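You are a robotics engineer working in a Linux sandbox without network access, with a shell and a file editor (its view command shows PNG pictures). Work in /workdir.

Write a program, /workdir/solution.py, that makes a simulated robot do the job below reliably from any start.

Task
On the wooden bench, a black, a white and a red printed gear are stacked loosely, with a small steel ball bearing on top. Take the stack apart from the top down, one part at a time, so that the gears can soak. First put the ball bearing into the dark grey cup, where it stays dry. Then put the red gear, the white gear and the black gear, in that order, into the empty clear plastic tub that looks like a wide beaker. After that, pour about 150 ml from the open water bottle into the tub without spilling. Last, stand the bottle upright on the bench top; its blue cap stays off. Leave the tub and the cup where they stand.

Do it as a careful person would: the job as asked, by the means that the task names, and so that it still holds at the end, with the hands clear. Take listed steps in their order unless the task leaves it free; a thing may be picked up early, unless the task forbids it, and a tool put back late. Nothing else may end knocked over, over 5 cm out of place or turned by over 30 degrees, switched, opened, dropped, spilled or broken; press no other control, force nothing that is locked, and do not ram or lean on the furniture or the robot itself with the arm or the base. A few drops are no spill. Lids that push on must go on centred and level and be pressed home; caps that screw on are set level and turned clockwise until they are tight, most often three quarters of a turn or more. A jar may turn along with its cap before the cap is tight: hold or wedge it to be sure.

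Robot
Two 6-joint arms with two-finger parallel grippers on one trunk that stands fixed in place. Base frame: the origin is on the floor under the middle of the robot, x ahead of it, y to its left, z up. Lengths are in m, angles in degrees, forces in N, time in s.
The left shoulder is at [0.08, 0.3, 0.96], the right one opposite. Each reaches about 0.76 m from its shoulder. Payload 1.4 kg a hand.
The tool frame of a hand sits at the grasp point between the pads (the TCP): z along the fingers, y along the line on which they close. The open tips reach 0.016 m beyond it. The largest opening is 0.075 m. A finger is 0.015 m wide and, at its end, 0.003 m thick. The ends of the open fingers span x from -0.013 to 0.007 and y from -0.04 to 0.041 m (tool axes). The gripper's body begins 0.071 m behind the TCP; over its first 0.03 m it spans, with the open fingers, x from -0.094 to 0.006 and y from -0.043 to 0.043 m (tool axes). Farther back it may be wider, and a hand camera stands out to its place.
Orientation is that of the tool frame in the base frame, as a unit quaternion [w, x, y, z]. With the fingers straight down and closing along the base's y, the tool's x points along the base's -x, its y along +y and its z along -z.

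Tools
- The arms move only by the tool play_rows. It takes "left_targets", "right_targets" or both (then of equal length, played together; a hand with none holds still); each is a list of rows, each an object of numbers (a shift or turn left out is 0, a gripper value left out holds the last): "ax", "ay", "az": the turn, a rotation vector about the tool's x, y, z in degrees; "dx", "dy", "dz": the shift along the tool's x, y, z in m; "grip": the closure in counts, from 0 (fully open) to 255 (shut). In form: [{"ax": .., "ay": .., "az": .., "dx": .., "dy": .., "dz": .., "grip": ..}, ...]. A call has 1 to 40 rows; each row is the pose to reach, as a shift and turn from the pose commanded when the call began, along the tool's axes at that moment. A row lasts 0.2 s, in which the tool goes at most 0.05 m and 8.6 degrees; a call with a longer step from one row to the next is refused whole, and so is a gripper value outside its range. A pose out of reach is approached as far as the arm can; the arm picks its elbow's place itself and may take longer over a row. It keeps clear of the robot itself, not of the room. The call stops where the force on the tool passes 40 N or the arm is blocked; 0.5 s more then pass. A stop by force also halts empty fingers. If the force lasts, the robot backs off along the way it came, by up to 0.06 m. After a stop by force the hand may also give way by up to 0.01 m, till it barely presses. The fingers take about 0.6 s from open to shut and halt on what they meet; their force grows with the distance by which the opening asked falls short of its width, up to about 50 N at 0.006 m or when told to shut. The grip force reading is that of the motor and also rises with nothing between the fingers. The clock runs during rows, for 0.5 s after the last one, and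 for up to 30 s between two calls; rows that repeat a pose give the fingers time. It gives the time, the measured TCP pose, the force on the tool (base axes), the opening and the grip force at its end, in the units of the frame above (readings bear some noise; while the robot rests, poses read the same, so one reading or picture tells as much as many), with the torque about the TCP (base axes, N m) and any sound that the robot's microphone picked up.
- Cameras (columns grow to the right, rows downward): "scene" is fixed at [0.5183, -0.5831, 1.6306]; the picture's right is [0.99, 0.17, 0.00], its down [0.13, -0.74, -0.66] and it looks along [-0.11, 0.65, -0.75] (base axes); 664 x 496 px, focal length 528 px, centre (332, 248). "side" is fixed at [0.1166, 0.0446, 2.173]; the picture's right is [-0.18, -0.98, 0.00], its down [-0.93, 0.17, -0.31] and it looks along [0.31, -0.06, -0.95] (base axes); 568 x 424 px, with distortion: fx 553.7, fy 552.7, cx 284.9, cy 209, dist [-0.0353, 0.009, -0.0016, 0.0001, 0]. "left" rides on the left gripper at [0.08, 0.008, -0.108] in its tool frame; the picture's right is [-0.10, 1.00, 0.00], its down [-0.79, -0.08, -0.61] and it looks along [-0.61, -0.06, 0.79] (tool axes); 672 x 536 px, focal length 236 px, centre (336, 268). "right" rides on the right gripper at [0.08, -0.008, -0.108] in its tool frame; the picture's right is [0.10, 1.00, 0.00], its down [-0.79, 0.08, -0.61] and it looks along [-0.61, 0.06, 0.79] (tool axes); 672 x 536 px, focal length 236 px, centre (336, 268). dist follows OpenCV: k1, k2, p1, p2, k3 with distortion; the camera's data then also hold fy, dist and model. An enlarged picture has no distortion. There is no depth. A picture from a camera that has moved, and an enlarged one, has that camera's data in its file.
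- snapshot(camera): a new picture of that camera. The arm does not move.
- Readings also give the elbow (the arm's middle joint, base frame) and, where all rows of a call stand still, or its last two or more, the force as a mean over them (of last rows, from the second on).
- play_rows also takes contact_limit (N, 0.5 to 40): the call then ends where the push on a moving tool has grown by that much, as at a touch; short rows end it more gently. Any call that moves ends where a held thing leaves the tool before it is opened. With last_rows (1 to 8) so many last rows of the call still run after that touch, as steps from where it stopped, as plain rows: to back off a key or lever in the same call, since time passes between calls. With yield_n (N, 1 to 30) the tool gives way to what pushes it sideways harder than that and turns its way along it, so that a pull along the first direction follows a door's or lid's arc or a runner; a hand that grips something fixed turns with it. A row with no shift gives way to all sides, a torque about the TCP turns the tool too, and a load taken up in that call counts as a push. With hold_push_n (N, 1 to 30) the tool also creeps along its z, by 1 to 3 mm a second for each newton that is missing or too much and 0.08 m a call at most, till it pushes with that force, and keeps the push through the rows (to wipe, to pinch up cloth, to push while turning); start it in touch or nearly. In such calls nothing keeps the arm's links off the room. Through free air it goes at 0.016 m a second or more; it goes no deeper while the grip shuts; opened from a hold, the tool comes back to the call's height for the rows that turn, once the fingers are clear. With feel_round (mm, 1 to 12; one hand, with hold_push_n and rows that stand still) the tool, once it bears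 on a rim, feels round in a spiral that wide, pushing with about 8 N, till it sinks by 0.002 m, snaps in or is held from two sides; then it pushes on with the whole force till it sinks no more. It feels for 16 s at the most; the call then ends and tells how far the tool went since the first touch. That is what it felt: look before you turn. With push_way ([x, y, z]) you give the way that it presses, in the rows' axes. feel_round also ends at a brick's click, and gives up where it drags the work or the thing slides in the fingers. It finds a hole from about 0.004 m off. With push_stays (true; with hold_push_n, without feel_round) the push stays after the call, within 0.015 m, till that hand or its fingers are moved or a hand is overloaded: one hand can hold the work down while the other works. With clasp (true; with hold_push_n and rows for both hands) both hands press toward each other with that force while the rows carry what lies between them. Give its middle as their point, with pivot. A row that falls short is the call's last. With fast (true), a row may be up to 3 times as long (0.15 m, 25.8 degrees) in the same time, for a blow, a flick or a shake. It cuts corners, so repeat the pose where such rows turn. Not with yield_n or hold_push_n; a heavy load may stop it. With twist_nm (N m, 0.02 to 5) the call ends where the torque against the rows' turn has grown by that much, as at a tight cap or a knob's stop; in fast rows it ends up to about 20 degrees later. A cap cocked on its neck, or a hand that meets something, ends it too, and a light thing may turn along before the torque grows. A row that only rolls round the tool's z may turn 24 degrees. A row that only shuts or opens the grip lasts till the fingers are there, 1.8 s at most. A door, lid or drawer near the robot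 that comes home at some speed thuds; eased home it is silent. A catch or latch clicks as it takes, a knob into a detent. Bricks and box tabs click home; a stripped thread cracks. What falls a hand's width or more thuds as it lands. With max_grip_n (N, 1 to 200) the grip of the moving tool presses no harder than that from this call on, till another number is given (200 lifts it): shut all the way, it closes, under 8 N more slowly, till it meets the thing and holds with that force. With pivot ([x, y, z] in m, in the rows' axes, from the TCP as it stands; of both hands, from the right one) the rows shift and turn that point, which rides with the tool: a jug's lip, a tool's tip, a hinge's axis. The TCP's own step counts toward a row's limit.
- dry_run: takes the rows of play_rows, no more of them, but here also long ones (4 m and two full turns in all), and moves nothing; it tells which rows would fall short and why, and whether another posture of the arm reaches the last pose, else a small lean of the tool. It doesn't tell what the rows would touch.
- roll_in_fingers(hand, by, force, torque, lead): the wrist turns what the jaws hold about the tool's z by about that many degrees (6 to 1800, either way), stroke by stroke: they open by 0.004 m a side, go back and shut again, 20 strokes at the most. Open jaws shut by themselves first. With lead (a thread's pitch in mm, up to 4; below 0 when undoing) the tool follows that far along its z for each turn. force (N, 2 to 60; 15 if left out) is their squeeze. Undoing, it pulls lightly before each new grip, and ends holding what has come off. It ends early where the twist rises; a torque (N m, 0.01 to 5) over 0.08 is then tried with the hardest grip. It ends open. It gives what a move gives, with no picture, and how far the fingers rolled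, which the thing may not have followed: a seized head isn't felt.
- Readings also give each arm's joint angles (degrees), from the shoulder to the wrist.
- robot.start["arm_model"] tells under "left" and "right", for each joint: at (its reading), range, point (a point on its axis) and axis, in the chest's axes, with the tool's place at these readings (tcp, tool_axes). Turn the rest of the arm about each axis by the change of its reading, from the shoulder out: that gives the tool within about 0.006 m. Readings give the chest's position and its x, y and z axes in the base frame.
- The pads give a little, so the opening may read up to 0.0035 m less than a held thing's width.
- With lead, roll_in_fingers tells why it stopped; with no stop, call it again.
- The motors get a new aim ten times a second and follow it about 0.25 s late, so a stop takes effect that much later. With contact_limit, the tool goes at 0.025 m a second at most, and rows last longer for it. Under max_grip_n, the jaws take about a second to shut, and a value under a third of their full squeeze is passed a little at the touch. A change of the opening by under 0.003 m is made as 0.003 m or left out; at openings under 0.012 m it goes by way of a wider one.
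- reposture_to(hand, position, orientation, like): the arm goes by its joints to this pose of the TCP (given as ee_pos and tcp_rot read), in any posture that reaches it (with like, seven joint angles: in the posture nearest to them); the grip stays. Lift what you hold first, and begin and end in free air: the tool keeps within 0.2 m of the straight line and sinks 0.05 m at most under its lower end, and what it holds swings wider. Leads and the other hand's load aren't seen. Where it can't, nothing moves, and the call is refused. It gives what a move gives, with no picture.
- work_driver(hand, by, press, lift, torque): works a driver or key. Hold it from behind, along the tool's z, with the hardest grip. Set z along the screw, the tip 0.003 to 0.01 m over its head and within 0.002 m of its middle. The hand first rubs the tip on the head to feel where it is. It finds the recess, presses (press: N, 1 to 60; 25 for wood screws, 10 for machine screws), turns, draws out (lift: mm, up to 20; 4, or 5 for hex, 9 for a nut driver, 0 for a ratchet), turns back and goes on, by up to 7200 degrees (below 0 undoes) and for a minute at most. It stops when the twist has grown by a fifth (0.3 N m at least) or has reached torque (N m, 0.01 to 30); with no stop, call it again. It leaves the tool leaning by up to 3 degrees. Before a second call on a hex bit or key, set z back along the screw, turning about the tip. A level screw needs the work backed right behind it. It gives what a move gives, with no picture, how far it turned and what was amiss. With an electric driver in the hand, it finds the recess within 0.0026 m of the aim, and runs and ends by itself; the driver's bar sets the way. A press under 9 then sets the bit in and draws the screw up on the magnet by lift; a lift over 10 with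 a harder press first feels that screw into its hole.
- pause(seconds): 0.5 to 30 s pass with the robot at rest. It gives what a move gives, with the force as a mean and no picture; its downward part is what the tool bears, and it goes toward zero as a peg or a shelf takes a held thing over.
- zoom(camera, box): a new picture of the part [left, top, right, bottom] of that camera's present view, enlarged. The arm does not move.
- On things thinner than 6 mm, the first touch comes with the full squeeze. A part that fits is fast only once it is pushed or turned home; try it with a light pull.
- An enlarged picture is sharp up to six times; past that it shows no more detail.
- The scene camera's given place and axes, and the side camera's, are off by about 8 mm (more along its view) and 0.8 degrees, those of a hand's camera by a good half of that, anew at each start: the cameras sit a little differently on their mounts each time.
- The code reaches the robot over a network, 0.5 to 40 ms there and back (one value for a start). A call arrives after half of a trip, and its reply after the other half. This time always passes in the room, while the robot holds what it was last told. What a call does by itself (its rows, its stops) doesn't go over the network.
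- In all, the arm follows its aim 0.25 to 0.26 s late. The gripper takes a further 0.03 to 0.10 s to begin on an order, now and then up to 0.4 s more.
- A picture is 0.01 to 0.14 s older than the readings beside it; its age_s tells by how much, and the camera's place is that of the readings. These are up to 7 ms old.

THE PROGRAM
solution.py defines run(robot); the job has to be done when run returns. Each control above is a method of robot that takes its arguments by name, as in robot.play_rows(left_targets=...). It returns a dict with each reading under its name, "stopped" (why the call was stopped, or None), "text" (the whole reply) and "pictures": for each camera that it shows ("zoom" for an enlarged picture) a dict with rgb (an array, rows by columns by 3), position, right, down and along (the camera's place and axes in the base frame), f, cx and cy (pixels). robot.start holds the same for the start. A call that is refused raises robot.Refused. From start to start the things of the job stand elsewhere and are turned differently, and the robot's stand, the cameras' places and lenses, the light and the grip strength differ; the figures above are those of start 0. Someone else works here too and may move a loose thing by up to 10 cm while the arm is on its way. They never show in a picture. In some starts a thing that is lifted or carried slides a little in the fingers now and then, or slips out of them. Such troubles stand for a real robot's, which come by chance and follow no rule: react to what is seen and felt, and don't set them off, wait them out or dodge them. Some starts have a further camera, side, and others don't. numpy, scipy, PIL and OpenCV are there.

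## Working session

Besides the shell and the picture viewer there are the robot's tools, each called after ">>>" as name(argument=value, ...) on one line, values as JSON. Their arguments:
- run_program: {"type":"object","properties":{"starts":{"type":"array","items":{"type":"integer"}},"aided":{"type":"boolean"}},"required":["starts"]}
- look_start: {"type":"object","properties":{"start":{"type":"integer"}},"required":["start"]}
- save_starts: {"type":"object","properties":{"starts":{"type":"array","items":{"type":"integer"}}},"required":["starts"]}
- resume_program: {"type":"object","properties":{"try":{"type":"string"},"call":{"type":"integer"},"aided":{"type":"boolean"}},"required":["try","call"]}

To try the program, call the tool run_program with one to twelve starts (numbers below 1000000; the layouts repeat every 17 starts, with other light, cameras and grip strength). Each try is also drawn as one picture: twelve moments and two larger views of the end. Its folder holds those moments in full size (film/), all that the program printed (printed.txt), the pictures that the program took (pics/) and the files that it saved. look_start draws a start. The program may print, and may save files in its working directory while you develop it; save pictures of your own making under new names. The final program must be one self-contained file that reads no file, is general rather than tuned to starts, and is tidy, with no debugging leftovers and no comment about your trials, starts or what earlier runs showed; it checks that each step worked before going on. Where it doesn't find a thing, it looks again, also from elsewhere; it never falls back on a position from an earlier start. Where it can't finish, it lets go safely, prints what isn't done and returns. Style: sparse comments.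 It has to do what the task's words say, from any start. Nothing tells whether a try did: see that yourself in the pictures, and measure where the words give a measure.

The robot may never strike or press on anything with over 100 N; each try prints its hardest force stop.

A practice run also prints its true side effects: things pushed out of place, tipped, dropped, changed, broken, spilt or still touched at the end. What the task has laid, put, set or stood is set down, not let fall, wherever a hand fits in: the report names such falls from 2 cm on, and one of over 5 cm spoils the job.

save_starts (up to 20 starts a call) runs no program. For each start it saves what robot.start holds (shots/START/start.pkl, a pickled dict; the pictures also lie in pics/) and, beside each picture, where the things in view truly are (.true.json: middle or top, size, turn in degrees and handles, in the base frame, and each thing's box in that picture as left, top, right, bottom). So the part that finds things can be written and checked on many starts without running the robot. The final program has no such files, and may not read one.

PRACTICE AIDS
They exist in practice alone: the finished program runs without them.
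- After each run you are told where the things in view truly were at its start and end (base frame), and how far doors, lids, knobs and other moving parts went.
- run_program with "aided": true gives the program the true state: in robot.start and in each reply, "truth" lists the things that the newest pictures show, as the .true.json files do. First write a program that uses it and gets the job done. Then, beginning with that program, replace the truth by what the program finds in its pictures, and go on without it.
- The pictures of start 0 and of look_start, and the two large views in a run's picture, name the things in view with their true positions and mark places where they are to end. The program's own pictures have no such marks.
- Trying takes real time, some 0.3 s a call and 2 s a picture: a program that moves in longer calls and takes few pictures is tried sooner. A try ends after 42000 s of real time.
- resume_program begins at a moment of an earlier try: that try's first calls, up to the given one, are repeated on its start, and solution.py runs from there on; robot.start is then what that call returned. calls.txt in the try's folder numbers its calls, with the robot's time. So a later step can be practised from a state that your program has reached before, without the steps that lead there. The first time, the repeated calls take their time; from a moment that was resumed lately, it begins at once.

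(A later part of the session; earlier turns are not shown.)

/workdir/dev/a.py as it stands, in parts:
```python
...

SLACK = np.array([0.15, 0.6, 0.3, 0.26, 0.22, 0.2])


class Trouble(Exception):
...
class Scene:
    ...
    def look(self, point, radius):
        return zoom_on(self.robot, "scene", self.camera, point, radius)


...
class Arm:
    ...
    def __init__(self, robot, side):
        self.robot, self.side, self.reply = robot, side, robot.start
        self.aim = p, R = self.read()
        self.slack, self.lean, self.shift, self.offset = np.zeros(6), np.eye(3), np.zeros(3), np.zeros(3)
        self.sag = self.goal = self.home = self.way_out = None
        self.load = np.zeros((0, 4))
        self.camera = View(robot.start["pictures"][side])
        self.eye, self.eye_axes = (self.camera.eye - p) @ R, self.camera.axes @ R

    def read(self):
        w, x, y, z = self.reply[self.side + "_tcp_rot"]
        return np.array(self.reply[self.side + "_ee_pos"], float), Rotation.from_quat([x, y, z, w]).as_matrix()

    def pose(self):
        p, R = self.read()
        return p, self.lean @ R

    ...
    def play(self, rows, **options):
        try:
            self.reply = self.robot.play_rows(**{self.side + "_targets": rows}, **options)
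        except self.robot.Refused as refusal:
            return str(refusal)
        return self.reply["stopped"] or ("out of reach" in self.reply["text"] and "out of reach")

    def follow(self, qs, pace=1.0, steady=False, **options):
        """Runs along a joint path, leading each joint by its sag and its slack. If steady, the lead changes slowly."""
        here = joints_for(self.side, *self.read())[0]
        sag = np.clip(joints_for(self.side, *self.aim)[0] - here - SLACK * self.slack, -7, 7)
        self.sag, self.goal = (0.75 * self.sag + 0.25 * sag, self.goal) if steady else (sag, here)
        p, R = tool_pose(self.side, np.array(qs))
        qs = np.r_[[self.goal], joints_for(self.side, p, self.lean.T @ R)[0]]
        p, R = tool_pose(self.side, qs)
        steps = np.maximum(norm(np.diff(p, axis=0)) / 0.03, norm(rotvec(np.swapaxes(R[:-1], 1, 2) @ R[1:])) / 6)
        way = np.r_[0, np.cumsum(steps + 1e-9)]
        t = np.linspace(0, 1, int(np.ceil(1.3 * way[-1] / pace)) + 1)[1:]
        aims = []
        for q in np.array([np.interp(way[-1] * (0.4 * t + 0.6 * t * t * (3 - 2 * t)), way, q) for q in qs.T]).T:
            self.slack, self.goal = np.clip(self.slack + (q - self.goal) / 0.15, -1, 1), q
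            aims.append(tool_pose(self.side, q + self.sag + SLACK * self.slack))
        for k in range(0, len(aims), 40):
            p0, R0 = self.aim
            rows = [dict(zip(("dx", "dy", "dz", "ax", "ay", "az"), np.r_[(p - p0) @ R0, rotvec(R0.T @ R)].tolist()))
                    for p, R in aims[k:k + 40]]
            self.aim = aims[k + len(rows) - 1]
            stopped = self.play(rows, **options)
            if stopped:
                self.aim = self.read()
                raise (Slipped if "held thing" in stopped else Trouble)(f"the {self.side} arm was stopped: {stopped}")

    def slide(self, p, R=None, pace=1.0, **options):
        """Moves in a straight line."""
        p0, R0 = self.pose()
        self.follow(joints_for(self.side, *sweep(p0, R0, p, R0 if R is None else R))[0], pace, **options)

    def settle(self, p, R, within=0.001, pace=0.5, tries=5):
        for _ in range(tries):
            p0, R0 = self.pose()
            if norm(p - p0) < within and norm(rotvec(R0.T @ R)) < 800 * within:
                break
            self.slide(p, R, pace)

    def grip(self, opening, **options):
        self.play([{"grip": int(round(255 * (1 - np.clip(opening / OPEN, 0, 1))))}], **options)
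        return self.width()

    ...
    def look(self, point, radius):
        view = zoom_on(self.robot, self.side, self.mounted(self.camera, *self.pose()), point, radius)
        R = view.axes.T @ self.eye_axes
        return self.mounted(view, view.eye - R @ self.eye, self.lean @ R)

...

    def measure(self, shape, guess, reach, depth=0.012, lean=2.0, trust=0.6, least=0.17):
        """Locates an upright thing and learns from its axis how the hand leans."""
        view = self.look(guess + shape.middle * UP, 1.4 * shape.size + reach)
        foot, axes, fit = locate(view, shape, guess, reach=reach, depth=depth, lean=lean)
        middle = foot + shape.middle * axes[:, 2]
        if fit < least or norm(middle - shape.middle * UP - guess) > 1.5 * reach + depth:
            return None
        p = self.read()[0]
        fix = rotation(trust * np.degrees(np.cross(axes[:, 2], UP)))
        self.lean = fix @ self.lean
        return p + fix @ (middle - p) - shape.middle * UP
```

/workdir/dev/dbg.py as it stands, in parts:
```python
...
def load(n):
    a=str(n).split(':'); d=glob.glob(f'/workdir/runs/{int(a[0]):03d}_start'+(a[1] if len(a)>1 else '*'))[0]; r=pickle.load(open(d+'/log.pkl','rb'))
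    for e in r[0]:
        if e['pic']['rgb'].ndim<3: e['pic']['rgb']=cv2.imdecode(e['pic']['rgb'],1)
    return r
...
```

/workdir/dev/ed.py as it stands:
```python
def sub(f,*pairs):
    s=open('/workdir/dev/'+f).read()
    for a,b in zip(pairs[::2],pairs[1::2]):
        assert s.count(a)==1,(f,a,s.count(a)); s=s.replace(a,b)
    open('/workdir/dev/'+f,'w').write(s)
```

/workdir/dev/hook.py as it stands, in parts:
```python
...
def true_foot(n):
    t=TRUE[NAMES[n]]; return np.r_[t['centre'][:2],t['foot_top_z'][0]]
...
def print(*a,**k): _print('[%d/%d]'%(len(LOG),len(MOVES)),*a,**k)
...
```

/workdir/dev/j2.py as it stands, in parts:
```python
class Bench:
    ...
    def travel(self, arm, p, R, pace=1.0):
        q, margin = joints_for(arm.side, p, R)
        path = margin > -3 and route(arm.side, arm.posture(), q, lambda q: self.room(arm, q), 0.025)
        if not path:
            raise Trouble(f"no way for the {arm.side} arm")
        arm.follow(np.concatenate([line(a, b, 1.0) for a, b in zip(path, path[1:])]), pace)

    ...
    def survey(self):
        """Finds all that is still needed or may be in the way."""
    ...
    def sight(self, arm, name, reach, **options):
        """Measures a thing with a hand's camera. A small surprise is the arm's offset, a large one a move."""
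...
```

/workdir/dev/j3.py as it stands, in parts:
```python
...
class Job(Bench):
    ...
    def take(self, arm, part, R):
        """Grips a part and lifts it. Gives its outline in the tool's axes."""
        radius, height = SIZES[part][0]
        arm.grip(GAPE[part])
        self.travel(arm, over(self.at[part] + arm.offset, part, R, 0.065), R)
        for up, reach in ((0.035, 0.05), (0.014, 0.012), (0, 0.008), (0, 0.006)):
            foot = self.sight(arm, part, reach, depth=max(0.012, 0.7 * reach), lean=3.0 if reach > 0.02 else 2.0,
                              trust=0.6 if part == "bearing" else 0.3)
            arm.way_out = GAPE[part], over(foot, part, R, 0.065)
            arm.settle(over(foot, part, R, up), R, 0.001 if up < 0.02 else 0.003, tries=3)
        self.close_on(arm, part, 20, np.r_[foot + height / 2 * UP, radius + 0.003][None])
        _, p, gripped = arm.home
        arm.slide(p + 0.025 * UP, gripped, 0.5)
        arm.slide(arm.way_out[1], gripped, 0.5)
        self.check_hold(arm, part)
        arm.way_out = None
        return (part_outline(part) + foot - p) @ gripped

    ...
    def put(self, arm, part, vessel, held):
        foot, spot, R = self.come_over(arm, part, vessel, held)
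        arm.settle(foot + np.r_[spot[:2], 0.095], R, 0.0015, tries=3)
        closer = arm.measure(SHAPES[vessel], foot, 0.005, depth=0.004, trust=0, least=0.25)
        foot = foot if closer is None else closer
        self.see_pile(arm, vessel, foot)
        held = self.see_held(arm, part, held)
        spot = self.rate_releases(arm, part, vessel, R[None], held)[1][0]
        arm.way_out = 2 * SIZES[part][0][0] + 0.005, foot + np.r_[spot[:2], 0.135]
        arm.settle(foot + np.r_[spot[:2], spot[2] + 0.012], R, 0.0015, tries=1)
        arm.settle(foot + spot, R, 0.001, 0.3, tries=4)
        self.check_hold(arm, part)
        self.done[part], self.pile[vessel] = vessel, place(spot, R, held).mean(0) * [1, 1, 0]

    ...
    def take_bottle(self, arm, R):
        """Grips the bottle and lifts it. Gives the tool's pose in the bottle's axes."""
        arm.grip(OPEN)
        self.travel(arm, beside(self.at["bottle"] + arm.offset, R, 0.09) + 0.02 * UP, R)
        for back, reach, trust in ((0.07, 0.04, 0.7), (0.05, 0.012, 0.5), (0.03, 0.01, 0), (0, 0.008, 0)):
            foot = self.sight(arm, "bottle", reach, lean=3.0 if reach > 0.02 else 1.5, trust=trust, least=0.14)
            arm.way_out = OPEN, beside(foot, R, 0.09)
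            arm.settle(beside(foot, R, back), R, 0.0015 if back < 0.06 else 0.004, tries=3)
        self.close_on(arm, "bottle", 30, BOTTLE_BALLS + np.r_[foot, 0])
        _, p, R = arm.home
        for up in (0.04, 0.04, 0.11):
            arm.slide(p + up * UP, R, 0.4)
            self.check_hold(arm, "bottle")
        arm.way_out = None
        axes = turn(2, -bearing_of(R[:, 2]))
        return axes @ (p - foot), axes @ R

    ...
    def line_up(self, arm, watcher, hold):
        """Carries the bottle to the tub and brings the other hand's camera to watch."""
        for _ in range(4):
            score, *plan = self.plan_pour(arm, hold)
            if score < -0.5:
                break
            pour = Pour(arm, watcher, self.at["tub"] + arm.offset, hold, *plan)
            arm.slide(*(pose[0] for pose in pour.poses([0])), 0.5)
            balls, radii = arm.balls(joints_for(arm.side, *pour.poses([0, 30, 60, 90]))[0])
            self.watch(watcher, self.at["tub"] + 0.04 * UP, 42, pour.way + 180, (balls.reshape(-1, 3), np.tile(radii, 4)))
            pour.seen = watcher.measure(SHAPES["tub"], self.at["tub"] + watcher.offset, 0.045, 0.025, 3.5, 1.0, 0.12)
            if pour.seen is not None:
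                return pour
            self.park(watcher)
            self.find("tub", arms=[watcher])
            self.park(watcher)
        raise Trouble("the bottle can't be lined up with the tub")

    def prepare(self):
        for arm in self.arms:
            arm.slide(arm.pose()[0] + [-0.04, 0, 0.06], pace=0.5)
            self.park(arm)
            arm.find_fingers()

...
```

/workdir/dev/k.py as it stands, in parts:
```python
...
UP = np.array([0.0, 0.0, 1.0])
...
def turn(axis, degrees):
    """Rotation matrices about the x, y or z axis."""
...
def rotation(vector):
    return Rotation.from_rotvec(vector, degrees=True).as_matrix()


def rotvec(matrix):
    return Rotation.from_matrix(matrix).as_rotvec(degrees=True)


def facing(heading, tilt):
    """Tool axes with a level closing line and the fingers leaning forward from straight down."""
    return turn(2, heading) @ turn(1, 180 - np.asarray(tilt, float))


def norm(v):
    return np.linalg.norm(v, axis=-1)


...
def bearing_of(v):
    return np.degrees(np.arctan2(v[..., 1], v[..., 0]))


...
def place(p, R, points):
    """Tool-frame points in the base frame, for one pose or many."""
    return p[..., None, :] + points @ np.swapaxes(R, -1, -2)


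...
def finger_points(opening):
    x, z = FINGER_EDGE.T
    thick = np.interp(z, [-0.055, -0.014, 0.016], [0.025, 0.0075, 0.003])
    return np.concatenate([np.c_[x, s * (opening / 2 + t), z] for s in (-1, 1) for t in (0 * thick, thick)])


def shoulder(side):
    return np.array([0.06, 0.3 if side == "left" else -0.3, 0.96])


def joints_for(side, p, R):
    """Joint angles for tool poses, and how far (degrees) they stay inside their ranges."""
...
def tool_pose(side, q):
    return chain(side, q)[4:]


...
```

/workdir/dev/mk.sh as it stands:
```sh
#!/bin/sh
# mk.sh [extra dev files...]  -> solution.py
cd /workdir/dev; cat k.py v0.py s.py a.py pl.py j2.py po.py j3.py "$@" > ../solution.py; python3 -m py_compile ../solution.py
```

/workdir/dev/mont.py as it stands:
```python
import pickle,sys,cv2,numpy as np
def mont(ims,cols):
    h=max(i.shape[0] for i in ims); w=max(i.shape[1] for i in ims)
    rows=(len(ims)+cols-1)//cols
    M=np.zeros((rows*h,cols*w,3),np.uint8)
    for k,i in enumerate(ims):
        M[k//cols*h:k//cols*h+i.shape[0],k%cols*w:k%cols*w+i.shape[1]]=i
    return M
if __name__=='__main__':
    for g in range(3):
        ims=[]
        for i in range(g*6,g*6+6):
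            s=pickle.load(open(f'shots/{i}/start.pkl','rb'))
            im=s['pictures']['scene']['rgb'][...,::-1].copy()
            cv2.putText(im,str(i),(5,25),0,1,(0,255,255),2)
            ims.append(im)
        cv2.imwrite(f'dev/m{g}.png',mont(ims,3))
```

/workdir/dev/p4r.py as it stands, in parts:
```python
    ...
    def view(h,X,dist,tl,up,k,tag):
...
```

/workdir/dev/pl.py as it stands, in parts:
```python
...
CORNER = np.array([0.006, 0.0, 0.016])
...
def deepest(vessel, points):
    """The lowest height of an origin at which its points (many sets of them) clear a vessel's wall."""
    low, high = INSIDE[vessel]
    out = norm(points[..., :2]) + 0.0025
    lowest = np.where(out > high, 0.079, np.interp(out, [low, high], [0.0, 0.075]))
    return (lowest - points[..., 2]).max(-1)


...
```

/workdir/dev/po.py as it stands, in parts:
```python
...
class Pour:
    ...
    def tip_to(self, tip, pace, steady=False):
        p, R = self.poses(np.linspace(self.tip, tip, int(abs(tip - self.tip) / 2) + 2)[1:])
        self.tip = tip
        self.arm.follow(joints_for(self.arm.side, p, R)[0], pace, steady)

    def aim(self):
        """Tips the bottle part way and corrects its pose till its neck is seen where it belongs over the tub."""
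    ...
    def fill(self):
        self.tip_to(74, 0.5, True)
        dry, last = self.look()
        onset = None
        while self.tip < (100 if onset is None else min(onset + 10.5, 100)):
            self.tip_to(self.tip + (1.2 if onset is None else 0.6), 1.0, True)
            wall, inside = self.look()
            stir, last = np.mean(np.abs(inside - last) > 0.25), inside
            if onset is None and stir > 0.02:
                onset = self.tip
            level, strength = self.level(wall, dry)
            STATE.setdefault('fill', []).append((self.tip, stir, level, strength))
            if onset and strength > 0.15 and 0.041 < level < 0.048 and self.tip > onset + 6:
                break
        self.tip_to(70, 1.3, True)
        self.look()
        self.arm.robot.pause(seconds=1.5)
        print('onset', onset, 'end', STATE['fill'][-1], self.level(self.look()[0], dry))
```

View /workdir/dev/a.png

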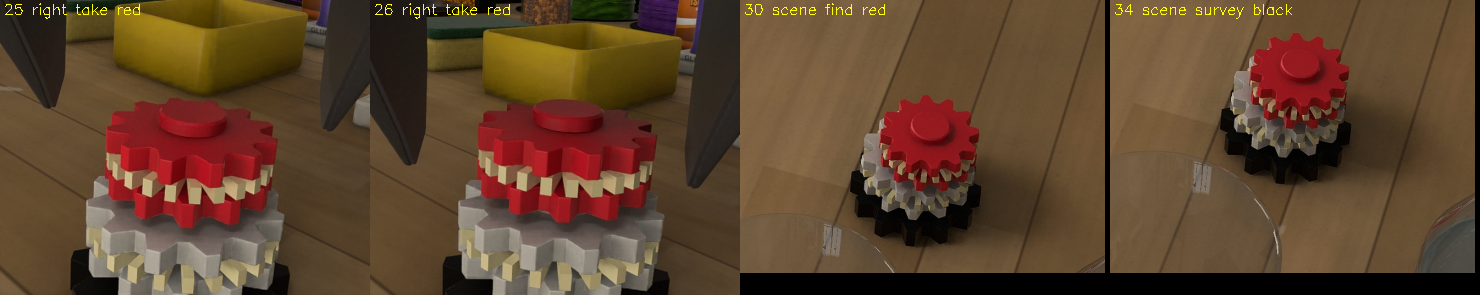

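```bash
cd /workdir/dev; cat > t24.py <<'E'
import sys
exec(open('/workdir/dev/k.py').read()); exec(open('/workdir/dev/dbg.py').read())
np.set_printoptions(precision=2,suppress=True,linewidth=200)
def rd(r,h):
    w,x,y,z=r[h+'_tcp_rot']; return np.array(r[h+'_ee_pos']),Rotation.from_quat([x,y,z,w]).as_matrix()
def series(run):
    L,M=load(run)[:2]; aim={}; out={'left':[],'right':[]}
    st=pickle.load(open('/workdir/shots/0/start.pkl','rb'))
    for i,(name,kw,r,tag) in enumerate(M):
        for h in('left','right'):
            rows=kw.get(h+'_targets')
            if not rows: continue
            if h not in aim: aim[h]=rd(L[0]['read'],h) if 0 else None
            if aim[h] is None: aim[h]=rd(r,h); continue
            p,R=aim[h]; a=rows[-1]; g=lambda *k:np.array([a.get(x,0) for x in k])
            aim[h]=p+R@g('dx','dy','dz'),R@rotation(g('ax','ay','az'))
            out[h].append((i,tag,len(rows),'grip' in a,r['clock'],joints_for(h,*aim[h])[0],joints_for(h,*rd(r,h))[0],rd(r,h)[0]))
    return out
if __name__=='__main__':
  if len(sys.argv)==5:
    S=series(sys.argv[1])[sys.argv[2]]
    for a,b in zip(S,S[1:]):
        if int(sys.argv[3])<=b[0]<int(sys.argv[4]): print(b[0],b[1],b[2],'G' if b[3] else ' ','%.1f'%(b[4]-a[4]),'cmd',(b[5]-a[5])[:4],'got',(b[6]-a[6])[:4],'err',(b[5]-b[6])[:4],((b[7]-a[7])*1000).round(1))
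  else:
    for run in sys.argv[1:]:
        S=series(run); print(run,*['%s'%((b[7]-a[7])*1000).round(0).astype(int) for h in S for a,b in zip(S[h],S[h][1:]) if b[3] and b[1].startswith('take') and a[1]==b[1] and not a[3]])
E
python t24.py 17:57 right 29 42; python t24.py 17:51 17:55 17:56 17:57 17:63 17:65 18:51 18:55 18:57 16:42 15:31
```

```text
30 take red 1 G 41.0 cmd [0. 0. 0. 0.] got [-0.24 -0.05  0.16 -0.01] err [ 0.04  0.57  0.21 -0.6 ] [-0.6 -0.1 -0.6]
31 take red 26   6.3 cmd [ 62.76  66.51 -70.67 -14.71] got [ 62.81  66.14 -70.63 -14.83] err [-0.02  0.95  0.17 -0.49] [248.4 456.6 -39.2]
32 take red 2   1.1 cmd [ 0.42  3.07 -1.91 -0.67] got [ 0.33  3.57 -2.86 -0.15] err [ 0.07  0.45  1.12 -1.01] [  3.9   9.  -17.2]
33 take red 2   1.1 cmd [-0.11  2.15  1.1  -1.45] got [-0.02  1.14  2.26 -1.86] err [-0.02  1.46 -0.05 -0.6 ] [ -0.9   0.3 -22.1]
34 take red 1   0.8 cmd [-0.08  0.98 -2.31  0.97] got [-0.04  1.51 -2.34  0.79] err [-0.06  0.93 -0.02 -0.42] [ 3.5  1.3 -2.1]
35 take red 1   0.7 cmd [-0.01 -1.75  1.28 -0.89] got [ 0.03 -0.66  1.81 -1.55] err [-0.1  -0.17 -0.55  0.24] [ 0.2  0.5 -1.7]
36 take red 1   0.9 cmd [-0.3   2.33 -0.17 -0.43] got [-0.27  0.71 -0.43 -0.38] err [-0.12  1.46 -0.28  0.2 ] [ 2.8  0.2 -3.7]
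37 take red 1   0.7 cmd [ 0.23  0.39  0.45 -0.08] got [ 0.31  1.06 -0.59  0.73] err [-0.2   0.79  0.75 -0.61] [-2.1 -0.1 -8.5]
38 take red 1   0.7 cmd [-0.36 -1.89  1.02 -0.84] got [-0.25 -0.48  1.48 -0.89] err [-0.31 -0.61  0.29 -0.56] [-0.9 -0.8 -2.7]
39 take red 1   0.9 cmd [-0.24 -0.23 -1.11  0.73] got [-0.11  0.01 -1.11  0.66] err [-0.44 -0.85  0.29 -0.48] [ 2.6 -1.3  5.6]
40 take red 1 G 3.4 cmd [0. 0. 0. 0.] got [-0.11 -0.69 -0.09 -0.08] err [-0.33 -0.17  0.37 -0.4 ] [ 1.6 -0.2  7.7]
41 park  1 G 1.4 cmd [0. 0. 0. 0.] got [ 0.02 -0.21  0.47 -0.33] err [-0.34  0.04 -0.1  -0.07] [-0.4  0.3 -0.2]
17:51 [1 0 0] [ 0 -1 -1] [0 1 0] [-1  0  0]
17:55 [0 0 0] [1 1 6] [0 1 7] [ 0 -1  4]
17:56 [ 1 -1  0] [-1  1 -1] [0 0 0] [ 0 -1  0]
17:57 [0 0 1] [ 0  1 -1] [2 0 8] [ 0 -1  2] [0 0 0]
17:63 [-1  1  1] [ 1 -1  3] [-1  2  0] [-2  1  0]
17:65 [0 0 0] [0 0 0] [1 2 0] [ 0 -1  0]
18:51 [1 0 0] [ 0  0 -6] [ 0  0 -1] [-2 -2 -1]
18:55 [-1  2  4] [0 0 7] [ 0  0 -1] [0 0 1]
18:57 [1 0 0] [0 0 0] [ 1  0 -5] [-2 -1  1]
16:42 [0 0 0] [-1 -1 -7] [1 1 2] [-1 -1  0]
15:31 [-1  1  0] [ 1  1 -1] [0 0 2] [0 0 0]
```

```bash
cd /workdir/dev; cat > pr1.py <<'E'


def run(robot):
    np.set_printoptions(precision=2,suppress=True,linewidth=200)
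    job=Job(robot); job.prepare(); arm=job.arms[1]; job.back=.7
    job.travel(arm,np.array([.535,.05,.99]),facing(36,42))
    robot.pause(seconds=2)
    def step(j,d):
        q=joints_for('right',*arm.aim)[0]; q[j]+=d; p,R=tool_pose('right',q); p0,R0=arm.aim
        q0=joints_for('right',*arm.read())[0]
        arm.play([dict(zip(("dx","dy","dz","ax","ay","az"),np.r_[(p-p0)@R0,rotvec(R0.T@R)].tolist()))]); arm.aim=p,R
        out=[joints_for('right',*arm.read())[0]]
        for s in(.5,.5,1,2):
            arm.reply=robot.pause(seconds=s); out.append(joints_for('right',*arm.read())[0])
        print(j,'%+.1f'%d,np.array([o[j]-q0[j] for o in out]),'err %.2f'%(q[j]-out[-1][j]),'others %.2f'%np.abs(np.delete(out[-1]-q0,j)).max())
    for d in(1.5,.3,.3,-.4,-.4,-.4,-.4,-1.5,.5,.5,.5,-1.6,1.6): step(1,d)
    for d in(1.5,.3,-.4,-.4,-.4,-1.5,.5,.5): step(2,d)
E
./mk.sh pr1.py
```

```text
(no output)
```

>>> run_program(starts=[55,57])

```text
start 55: the program ran to its end; ended at 161 s after 113 calls; force stops 0; side effects: none; picture: runs/019_start55/film.png
truly, at the start (base frame, m): ball bearing middle [0.59, 0.02, 0.907], turned -90.0 degrees; grey bead cup middle [0.555, 0.173, 0.888], turned 23.0 degrees; red printed gear middle [0.59, 0.02, 0.894], turned -90.0 degrees; clear soak tub middle [0.566, -0.102, 0.888], turned -158.0 degrees; white printed gear middle [0.59, 0.02, 0.874], turned -90.0 degrees; black printed gear middle [0.59, 0.02, 0.857], turned -90.0 degrees; distilled water bottle middle [0.575, -0.241, 0.944], turned -128.0 degrees; finishing bench top top [0.73, 0.16, 0.85], turned -90.0 degrees; lid middle [0.65, -0.33, 0.858], turned -90.0 degrees; support scrap middle [0.745, 0.173, 0.86], turned -97.0 degrees; tools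 drawer middle [0.673, 0.41, 0.652], slid to 0.0 (shut 0.0, open 0.38); sponge middle [0.78, 0.29, 0.866]; grey printed cover plate middle [0.78, -0.345, 0.86], turned 0.0 degrees; sanding block middle [0.79, -0.24, 0.865], turned -5.0 degrees; yellow scrap tray middle [0.775, 0.165, 0.87], turned 0.0 degrees; support scrap middle [0.775, 0.165, 0.86], turned -88.0 degrees
truly, at the end (base frame, m): ball bearing middle [0.59, 0.02, 0.907], turned -90.0 degrees; grey bead cup middle [0.555, 0.173, 0.888], turned 23.0 degrees; red printed gear middle [0.59, 0.02, 0.894], turned -90.0 degrees; clear soak tub middle [0.566, -0.102, 0.888], turned -158.0 degrees; white printed gear middle [0.59, 0.02, 0.874], turned -90.0 degrees; black printed gear middle [0.59, 0.02, 0.857], turned -90.0 degrees; distilled water bottle middle [0.575, -0.241, 0.944], turned -128.0 degrees; finishing bench top top [0.73, 0.16, 0.85], turned -90.0 degrees; white printed block middle [0.77, 0.03, 0.857], turned -90.0 degrees; support scrap middle [0.745, 0.173, 0.86], turned -97.0 degrees; brass insert of the green block middle [0.765, -0.05, 0.866], slid to 0.0 (shut 0.0, open 0.006); green printed block middle [0.765, -0.05, 0.857], turned -90.0 degrees; yellow scrap tray middle [0.775, 0.165, 0.87], turned 0.0 degrees; support scrap middle [0.775, 0.165, 0.86], turned -88.0 degrees; support scrap middle [0.805, 0.157, 0.86], turned -79.0 degrees; brass insert of the grey block middle [0.775, -0.13, 0.866], slid to 0.0 (shut 0.0, open 0.006)
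truly, parts that move: tools drawer slides from 0 (shut) to 380 (open) mm: 0 at the start, 0 to 0 on the way, 0 at the end; brass insert of the green block slides from 0 (shut) to 6 (open) mm: 0 at the start, 0 to 0 on the way, 0 at the end; brass insert of the grey block slides from 0 (shut) to 6 (open) mm: 0 at the start, 0 to 0 on the way, 0 at the end
1 +1.5 [1.24 1.61 1.61 1.63 1.61] err 0.48 others 0.61
1 +0.3 [0.35 0.53 0.53 0.42 0.42] err 0.36 others 0.05
1 +0.3 [0.17 0.38 0.3  0.29 0.27] err 0.39 others 0.12
1 -0.4 [0.04 0.21 0.16 0.16 0.12] err -0.12 others 0.32
1 -0.4 [ 0.03 -0.01 -0.01 -0.01 -0.01] err -0.52 others 0.36
1 -0.4 [0.01 0.13 0.13 0.13 0.09] err -1.00 others 0.64
1 -0.4 [-0.72 -0.84 -0.84 -0.88 -0.87] err -0.54 others 1.66
1 -1.5 [-0.44 -0.74 -0.69 -0.71 -0.78] err -1.26 others 0.45
1 +0.5 [-0.34 -0.37 -0.33 -0.48 -0.47] err -0.29 others 0.21
1 +0.5 [0.18 0.15 0.15 0.15 0.11] err 0.11 others 0.15
1 +0.5 [0.05 0.33 0.32 0.31 0.3 ] err 0.31 others 0.21
1 -1.6 [-0.09 -0.05 -0.04 -0.11 -0.43] err -0.86 others 0.57
1 +1.6 [0.1  0.1  0.1  0.24 0.22] err 0.52 others 0.09
2 +1.5 [1.68 1.47 1.47 1.41 1.32] err -0.10 others 0.32
2 +0.3 [1.18 1.05 1.05 1.51 1.37] err -1.17 others 0.82
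2 -0.4 [-1.71 -1.93 -2.   -2.   -2.04] err 0.47 others 1.20
2 -0.4 [-0.52 -0.31 -0.35 -0.35 -0.42] err 0.49 others 0.11
2 -0.4 [-0.15 -0.3  -0.3  -0.4  -0.41] err 0.50 others 0.09
2 -1.5 [-0.23 -0.61 -0.66 -0.4  -0.49] err -0.50 others 0.43
2 +0.5 [-0.17 -0.21 -0.21 -0.21 -0.21] err 0.21 others 0.13
2 +0.5 [0.99 1.04 1.04 0.99 0.99] err -0.28 others 0.34

start 57: the program ran to its end; ended at 159 s after 113 calls; force stops 0; side effects: none; picture: runs/019_start57/film.png
truly, at the start (base frame, m): ball bearing middle [0.54, 0.07, 0.907], turned -90.0 degrees; grey bead cup middle [0.475, 0.27, 0.888], turned -101.0 degrees; red printed gear middle [0.54, 0.07, 0.894], turned -90.0 degrees; clear soak tub middle [0.52, -0.068, 0.888], turned -7.0 degrees; white printed gear middle [0.54, 0.07, 0.874], turned -90.0 degrees; black printed gear middle [0.54, 0.07, 0.857], turned -90.0 degrees; distilled water bottle middle [0.655, -0.074, 0.944], turned -163.0 degrees; finishing bench top top [0.68, 0.21, 0.85], turned -90.0 degrees; lid middle [0.6, -0.28, 0.858], turned -90.0 degrees; grey printed cover plate middle [0.73, -0.295, 0.86], turned 0.0 degrees; pliers middle [0.718, -0.452, 0.858], turned -82.0 degrees; sanding block middle [0.74, -0.19, 0.865], turned -5.0 degrees; grey printed block middle [0.725, -0.08, 0.857], turned -90.0 degrees; support scrap middle [0.695, 0.223, 0.86], turned -97.0 degrees; tools drawer middle [0.623, 0.46, 0.652], slid to 0.0 (shut 0.0, open 0.38); dryer dial middle [0.794, -0.45, 0.887], turned to -35.0 degrees (shut -35.0, open 35.0)
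truly, at the end (base frame, m): ball bearing middle [0.54, 0.07, 0.907], turned -90.0 degrees; grey bead cup middle [0.475, 0.27, 0.888], turned -101.0 degrees; red printed gear middle [0.54, 0.07, 0.894], turned -90.0 degrees; clear soak tub middle [0.52, -0.068, 0.888], turned -7.0 degrees; white printed gear middle [0.54, 0.07, 0.874], turned -90.0 degrees; black printed gear middle [0.54, 0.07, 0.857], turned -90.0 degrees; distilled water bottle middle [0.655, -0.074, 0.944], turned -163.0 degrees; finishing bench top top [0.68, 0.21, 0.85], turned -90.0 degrees; brass insert of the green block middle [0.715, 0.0, 0.866], slid to 0.0 (shut 0.0, open 0.006); green printed block middle [0.715, 0.0, 0.857], turned -90.0 degrees; white printed block middle [0.72, 0.08, 0.857], turned -90.0 degrees; grey printed block middle [0.725, -0.08, 0.857], turned -90.0 degrees; support scrap middle [0.695, 0.223, 0.86], turned -97.0 degrees; yellow scrap tray middle [0.725, 0.215, 0.87], turned 0.0 degrees; support scrap middle [0.725, 0.215, 0.86], turned -88.0 degrees; support scrap middle [0.755, 0.207, 0.86], turned -79.0 degrees
truly, parts that move: tools drawer slides from 0 (shut) to 380 (open) mm: 0 at the start, 0 to 0 on the way, 0 at the end; dryer dial turns from -35 (shut) to 35 (open) degrees: -35 at the start, -35 to -35 on the way, -35 at the end; brass insert of the green block slides from 0 (shut) to 6 (open) mm: 0 at the start, 0 to 0 on the way, 0 at the end
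1 +1.5 [0.58 0.59 0.59 0.61 0.6 ] err 1.31 others 0.99
1 +0.3 [1.05 1.3  1.29 1.22 1.17] err 0.44 others 1.06
1 +0.3 [-0.14 -0.15  0.06  0.04 -0.03] err 0.77 others 0.28
1 -0.4 [0.42 0.33 0.33 0.36 0.41] err -0.04 others 1.36
1 -0.4 [-0.11 -0.1  -0.1  -0.1  -0.11] err -0.32 others 0.55
1 -0.4 [0.25 0.24 0.25 0.28 0.02] err -0.75 others 0.44
1 -0.4 [-0.08 -0.08 -0.07  0.02  0.04] err -1.18 others 0.25
1 -1.5 [-1.27 -1.09 -1.08 -1.02 -1.28] err -1.41 others 0.48
1 +0.5 [-0.26 -0.41 -0.4  -0.31 -0.27] err -0.63 others 0.46
1 +0.5 [0.25 0.27 0.27 0.31 0.14] err -0.27 others 0.73
1 +0.5 [0.13 0.13 0.13 0.12 0.12] err 0.10 others 0.14
1 -1.6 [-0.43 -0.43 -0.47 -0.45 -0.47] err -1.02 others 0.74
1 +1.6 [-0.26 -0.21 -0.21 -0.17 -0.17] err 0.75 others 0.72
2 +1.5 [1.9  2.19 2.19 2.19 2.23] err -1.41 others 0.80
2 +0.3 [-0.17  0.16  0.12  0.12 -0.1 ] err -1.01 others 0.63
2 -0.4 [-0.61 -0.81 -0.77 -0.77 -0.77] err -0.64 others 0.53
2 -0.4 [-1.22 -1.08 -1.04 -1.04 -1.07] err 0.03 others 0.73
2 -0.4 [0.65 0.9  0.96 0.44 0.3 ] err -0.67 others 0.52
2 -1.5 [-2.44 -2.49 -2.49 -2.49 -2.49] err 0.32 others 0.52
2 +0.5 [2.67 2.25 2.64 2.6  2.47] err -1.65 others 1.07
2 +0.5 [-0.27 -0.27 -0.31 -0.31 -0.51] err -0.65 others 0.59
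```

```bash
cd /workdir/dev; cat > pr1.py <<'E'


def run(robot):
    np.set_printoptions(precision=1,suppress=True,linewidth=200)
    job=Job(robot); job.prepare(); arm=job.arms[1]; job.back=.7
    A=np.array([.25,.9,-.55,.45,.35,.3]); rng=np.random.default_rng(1)
    pats={'none':[0,0,0],'fast':[1.6,-1.6,1.6,-1.6,1.2,-1.2,.7,-.7,0,0],'big':[3,-3,2.5,-2.5,1.8,-1.8,1,-1,0,0],'slow':[1.3,1.3,-1.3,-1.3,1,1,-.9,-.9,.6,.6,-.5,-.5,0,0]}
    for P,R in((np.array([.535,.05,.99]),facing(36,42)),(np.array([.47,-.3,1.1]),facing(5,28))):
      job.travel(arm,P,R)
      for name,pat in pats.items():
        sag=joints_for('right',*arm.aim)[0]-joints_for('right',*arm.read())[0]; E=[]; C=[]
        for k in range(5):
            p=P+rng.normal(size=3)*.003; q=joints_for('right',p,R)[0]; e=[]
            for it in range(2):
                p0,R0=arm.aim; aims=[tool_pose('right',q+sag+a*A) for a in pat]
                arm.play([dict(zip(("dx","dy","dz","ax","ay","az"),np.r_[(x-p0)@R0,rotvec(R0.T@Q)].tolist())) for x,Q in aims]); arm.aim=aims[-1]
                e.append((arm.read()[0]-p)*1000); sag=sag+(1 if k+it==0 else .6)*(q-joints_for('right',*arm.read())[0])
            b=arm.read()[0]; arm.grip(.03 if k%2 else .06); C.append(norm(arm.read()[0]-b)*1000); E.append(e)
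        E=np.array(E); print(name,'first',np.sqrt((E[1:,0]**2).mean(0)),'second',np.sqrt((E[1:,1]**2).mean(0)),'creep',np.array(C))
E
./mk.sh pr1.py
```

```text
(no output)
```

>>> run_program(starts=[55,57])

```text
start 55: the program ran to its end; ended at 252 s after 128 calls; force stops 0; side effects: none; picture: runs/020_start55/film.png
truly, at the start (base frame, m): ball bearing middle [0.59, 0.02, 0.907], turned -90.0 degrees; grey bead cup middle [0.555, 0.173, 0.888], turned 23.0 degrees; red printed gear middle [0.59, 0.02, 0.894], turned -90.0 degrees; clear soak tub middle [0.566, -0.102, 0.888], turned -158.0 degrees; white printed gear middle [0.59, 0.02, 0.874], turned -90.0 degrees; black printed gear middle [0.59, 0.02, 0.857], turned -90.0 degrees; distilled water bottle middle [0.575, -0.241, 0.944], turned -128.0 degrees; finishing bench top top [0.73, 0.16, 0.85], turned -90.0 degrees; lid middle [0.65, -0.33, 0.858], turned -90.0 degrees; support scrap middle [0.745, 0.173, 0.86], turned -97.0 degrees; tools drawer middle [0.673, 0.41, 0.652], slid to 0.0 (shut 0.0, open 0.38); sponge middle [0.78, 0.29, 0.866]; grey printed cover plate middle [0.78, -0.345, 0.86], turned 0.0 degrees; sanding block middle [0.79, -0.24, 0.865], turned -5.0 degrees; yellow scrap tray middle [0.775, 0.165, 0.87], turned 0.0 degrees; support scrap middle [0.775, 0.165, 0.86], turned -88.0 degrees
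truly, at the end (base frame, m): ball bearing middle [0.59, 0.02, 0.907], turned -90.0 degrees; grey bead cup middle [0.555, 0.173, 0.888], turned 23.0 degrees; red printed gear middle [0.59, 0.02, 0.894], turned -90.0 degrees; clear soak tub middle [0.566, -0.102, 0.888], turned -158.0 degrees; white printed gear middle [0.59, 0.02, 0.874], turned -90.0 degrees; black printed gear middle [0.59, 0.02, 0.857], turned -90.0 degrees; distilled water bottle middle [0.575, -0.241, 0.944], turned -128.0 degrees; finishing bench top top [0.73, 0.16, 0.85], turned -90.0 degrees; lid middle [0.65, -0.33, 0.858], turned -90.0 degrees; white filament offcut middle [0.735, -0.41, 0.851], turned -110.0 degrees; grey printed cover plate middle [0.78, -0.345, 0.86], turned 0.0 degrees; sanding block middle [0.79, -0.24, 0.865], turned -5.0 degrees; pliers middle [0.768, -0.502, 0.858], turned -82.0 degrees; grey printed block middle [0.775, -0.13, 0.857], turned -90.0 degrees
truly, parts that move: tools drawer slides from 0 (shut) to 380 (open) mm: 0 at the start, 0 to 0 on the way, 0 at the end
none first [1.1 1.2 7. ] second [0.8 0.4 4.4] creep [2.3 0.1 0.5 0.2 0.4]
fast first [0.7 0.5 2.7] second [0.4 0.3 1.6] creep [0.  0.1 0.2 1.  0.2]
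big first [0.7 0.6 2.4] second [0.2 0.4 1.5] creep [0.  1.2 0.3 1.5 0.4]
slow first [0.7 0.5 2.3] second [0.2 0.4 2.2] creep [0.1 3.4 0.2 0.6 0.1]
none first [2.2 0.8 3.1] second [1.3 0.7 1.8] creep [0.  0.3 0.6 0.6 0.4]
fast first [0.4 0.3 1.4] second [0.2 0.3 1.2] creep [0.1 0.3 0.2 0.3 0.2]
big first [0.5 0.6 0.9] second [0.4 0.5 1.9] creep [0.  0.9 0.3 4.  0.2]
slow first [0.8 0.3 0.9] second [0.7 0.3 1.6] creep [0.  0.1 0.1 2.  0.9]

start 57: the program ran to its end; ended at 249 s after 128 calls; force stops 0; side effects: none; picture: runs/020_start57/film.png
truly, at the start (base frame, m): ball bearing middle [0.54, 0.07, 0.907], turned -90.0 degrees; grey bead cup middle [0.475, 0.27, 0.888], turned -101.0 degrees; red printed gear middle [0.54, 0.07, 0.894], turned -90.0 degrees; clear soak tub middle [0.52, -0.068, 0.888], turned -7.0 degrees; white printed gear middle [0.54, 0.07, 0.874], turned -90.0 degrees; black printed gear middle [0.54, 0.07, 0.857], turned -90.0 degrees; distilled water bottle middle [0.655, -0.074, 0.944], turned -163.0 degrees; finishing bench top top [0.68, 0.21, 0.85], turned -90.0 degrees; lid middle [0.6, -0.28, 0.858], turned -90.0 degrees; grey printed cover plate middle [0.73, -0.295, 0.86], turned 0.0 degrees; pliers middle [0.718, -0.452, 0.858], turned -82.0 degrees; sanding block middle [0.74, -0.19, 0.865], turned -5.0 degrees; grey printed block middle [0.725, -0.08, 0.857], turned -90.0 degrees; support scrap middle [0.695, 0.223, 0.86], turned -97.0 degrees; tools drawer middle [0.623, 0.46, 0.652], slid to 0.0 (shut 0.0, open 0.38); dryer dial middle [0.794, -0.45, 0.887], turned to -35.0 degrees (shut -35.0, open 35.0)
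truly, at the end (base frame, m): ball bearing middle [0.54, 0.07, 0.907], turned -90.0 degrees; grey bead cup middle [0.475, 0.27, 0.888], turned -101.0 degrees; red printed gear middle [0.54, 0.07, 0.894], turned -90.0 degrees; clear soak tub middle [0.52, -0.068, 0.888], turned -7.0 degrees; white printed gear middle [0.54, 0.07, 0.874], turned -90.0 degrees; black printed gear middle [0.54, 0.07, 0.857], turned -90.0 degrees; distilled water bottle middle [0.655, -0.074, 0.944], turned -163.0 degrees; finishing bench top top [0.68, 0.21, 0.85], turned -90.0 degrees; lid middle [0.6, -0.28, 0.858], turned -90.0 degrees; white filament offcut middle [0.685, -0.36, 0.851], turned -110.0 degrees; grey printed cover plate middle [0.73, -0.295, 0.86], turned 0.0 degrees; pliers middle [0.718, -0.452, 0.858], turned -82.0 degrees; sanding block middle [0.74, -0.19, 0.865], turned -5.0 degrees; dryer dial middle [0.794, -0.45, 0.887], turned to -35.0 degrees (shut -35.0, open 35.0); grey printed block middle [0.725, -0.08, 0.857], turned -90.0 degrees
truly, parts that move: tools drawer slides from 0 (shut) to 380 (open) mm: 0 at the start, 0 to 0 on the way, 0 at the end; dryer dial turns from -35 (shut) to 35 (open) degrees: -35 at the start, -35 to -35 on the way, -35 at the end
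none first [0.7 1.3 9.6] second [0.8 0.4 3. ] creep [0.4 0.2 0.5 0.1 0.8]
fast first [0.6 0.8 2.2] second [0.6 0.5 2.5] creep [0.1 2.1 0.9 0.3 0.2]
big first [0.5 0.5 4.4] second [0.3 0.9 1.7] creep [0.6 2.8 1.  1.2 1.1]
slow first [0.3 0.4 1.7] second [0.5 1.  2.8] creep [0.  1.2 0.8 0.2 0.5]
none first [1.9 1.1 2.1] second [1.4 0.8 1.4] creep [0.  0.4 0.2 0.7 0.4]
fast first [0.4 0.5 0.7] second [0.7 0.4 1.1] creep [0.  0.8 0.1 0.2 0.1]
big first [0.6 0.9 1.5] second [0.6 0.5 0.6] creep [0.  0.1 0.4 0.2 0.2]
slow first [0.7 0.6 1.3] second [0.7 0.3 1. ] creep [0.4 0.8 0.5 0.2 0.4]
```

```bash
cd /workdir/dev
python - <<'E'
from ed import sub
sub('a.py','''SLACK = np.array([0.15, 0.6, 0.3, 0.26, 0.22, 0.2])
''','''SLACK = np.array([0.15, 0.6, 0.3, 0.26, 0.22, 0.2])
WIGGLE = np.outer([1.6, -1.6, 1.6, -1.6, 1.2, -1.2, 0.7, -0.7, 0, 0], [0.25, 0.9, -0.55, 0.45, 0.35, 0.3])
''',
'''    def follow(self, qs, pace=1.0, steady=False, **options):
        """Runs along a joint path, leading each joint by its sag and its slack. If steady, the lead changes slowly."""
        here = joints_for(self.side, *self.read())[0]
        sag = np.clip(joints_for(self.side, *self.aim)[0] - here - SLACK * self.slack, -7, 7)
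        self.sag, self.goal = (0.75 * self.sag + 0.25 * sag, self.goal) if steady else (sag, here)
''','''    def follow(self, qs, pace=1.0, gain=1.0, fine=False, **options):
        """Runs along a joint path, leading each joint by its sag, which is learnt with this gain, and by its slack.

        A fine move ends with a fading wiggle that frees the joints from their friction.
        """
        here = joints_for(self.side, *self.read())[0]
        sag = np.clip(joints_for(self.side, *self.aim)[0] - here - SLACK * self.slack, -7, 7)
        self.sag, self.goal = self.sag + gain * (sag - self.sag), self.goal + gain * (here - self.goal)
''',
'''        for k in range(0, len(aims), 40):''','''        if fine:
            self.slack, aims = np.zeros(6), aims[:-1] + list(zip(*tool_pose(self.side, self.goal + self.sag + WIGGLE)))
        for k in range(0, len(aims), 40):''',
'''        self.sag = self.goal = self.home = self.way_out = None
''','''        self.sag, self.goal, self.home, self.way_out = np.zeros(6), np.zeros(6), None, None
''',
'''            self.slide(p, R, pace)
''','''            self.slide(p, R, pace, gain=1.0 if self.slack.any() else 0.6, fine=True)
''',
'''    def measure(self, shape, guess, reach, depth=0.012, lean=2.0, trust=0.6, least=0.17):
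        """Locates an upright thing and learns from its axis how the hand leans."""''','''    def measure(self, shape, guess, reach, depth=0.012, lean=2.0, trust=(0.6, 0.6), least=0.17):
        """Locates an upright thing and learns from its axis how the hand leans, in roll and in pitch."""''',
'''        p = self.read()[0]
        fix = rotation(trust * np.degrees(np.cross(axes[:, 2], UP)))
''','''        p, error = self.read()[0], np.degrees(np.cross(axes[:, 2], UP))
        pitch = (error @ view.axes[0]) * view.axes[0]
        fix = rotation(trust[0] * (error - pitch) + trust[1] * pitch)
''')
sub('po.py','steady=False','gain=1.0','pace, steady)','pace, gain)','0.5, True)','0.5, 0.25)','1.0, True)','1.0, 0.25)','1.3, True)','1.3, 0.25)')
sub('j3.py','trust=0.6 if part == "bearing" else 0.3)','trust=(0.6, 0.6) if part == "bearing" else (0.5, 0))','trust=0, least=0.25','trust=(0, 0), least=0.25','trust=trust, least=0.14','trust=(trust, trust), least=0.14','0.025, 3.5, 1.0, 0.12','0.025, 3.5, (1, 1), 0.12')
E
cat > pr1.py <<'E'


def run(robot):
    job=Job(robot); job.prepare(); job.survey(); arm=job.arms[1]
    for tilt,ahead in((25,.003),(42,.011)):
        h=bearing_of(job.at['tub']-shoulder('right')); R=facing(h,tilt)
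        for w in(.048,.056,.064):
            arm.grip(w)
            spot=turn(2,h)@[ahead,0,0]-R@CORNER*[1,1,0]
            job.travel(arm,job.at['tub']+arm.offset+spot+.135*UP,R)
            foot=job.sight(arm,'tub',.04,lean=3.); arm.settle(foot+spot+.115*UP,R,.0015)
            foot=job.sight(arm,'tub',.012); arm.settle(foot+spot+.095*UP,R,.0015)
            foot=job.sight(arm,'tub',.008,trust=(0,0)); t0=true_foot('tub')
            z=deepest('tub',place(spot,R,finger_points(w))); out=[]
            for d in(0,4,8,12,16):
                if d==0: arm.settle(foot+spot+z*UP,R)
                else: arm.slide(foot+spot+(z-d/1000)*UP,R,.5,gain=0,fine=True)
                arm.look(foot+.06*UP,.07); out.append('%.1f%s'%(1000*(arm.pose()[0][2]-foot[2]-z),((true_foot('tub')-t0)@turn(2,h)*1000)[:2]))
            print(tilt,w,'z %.1f'%(z*1000),*out)
            arm.slide(foot+spot+.135*UP,R,.5,gain=0)
E
./mk.sh pr1.py hook.py
```

```text
(no output)
```

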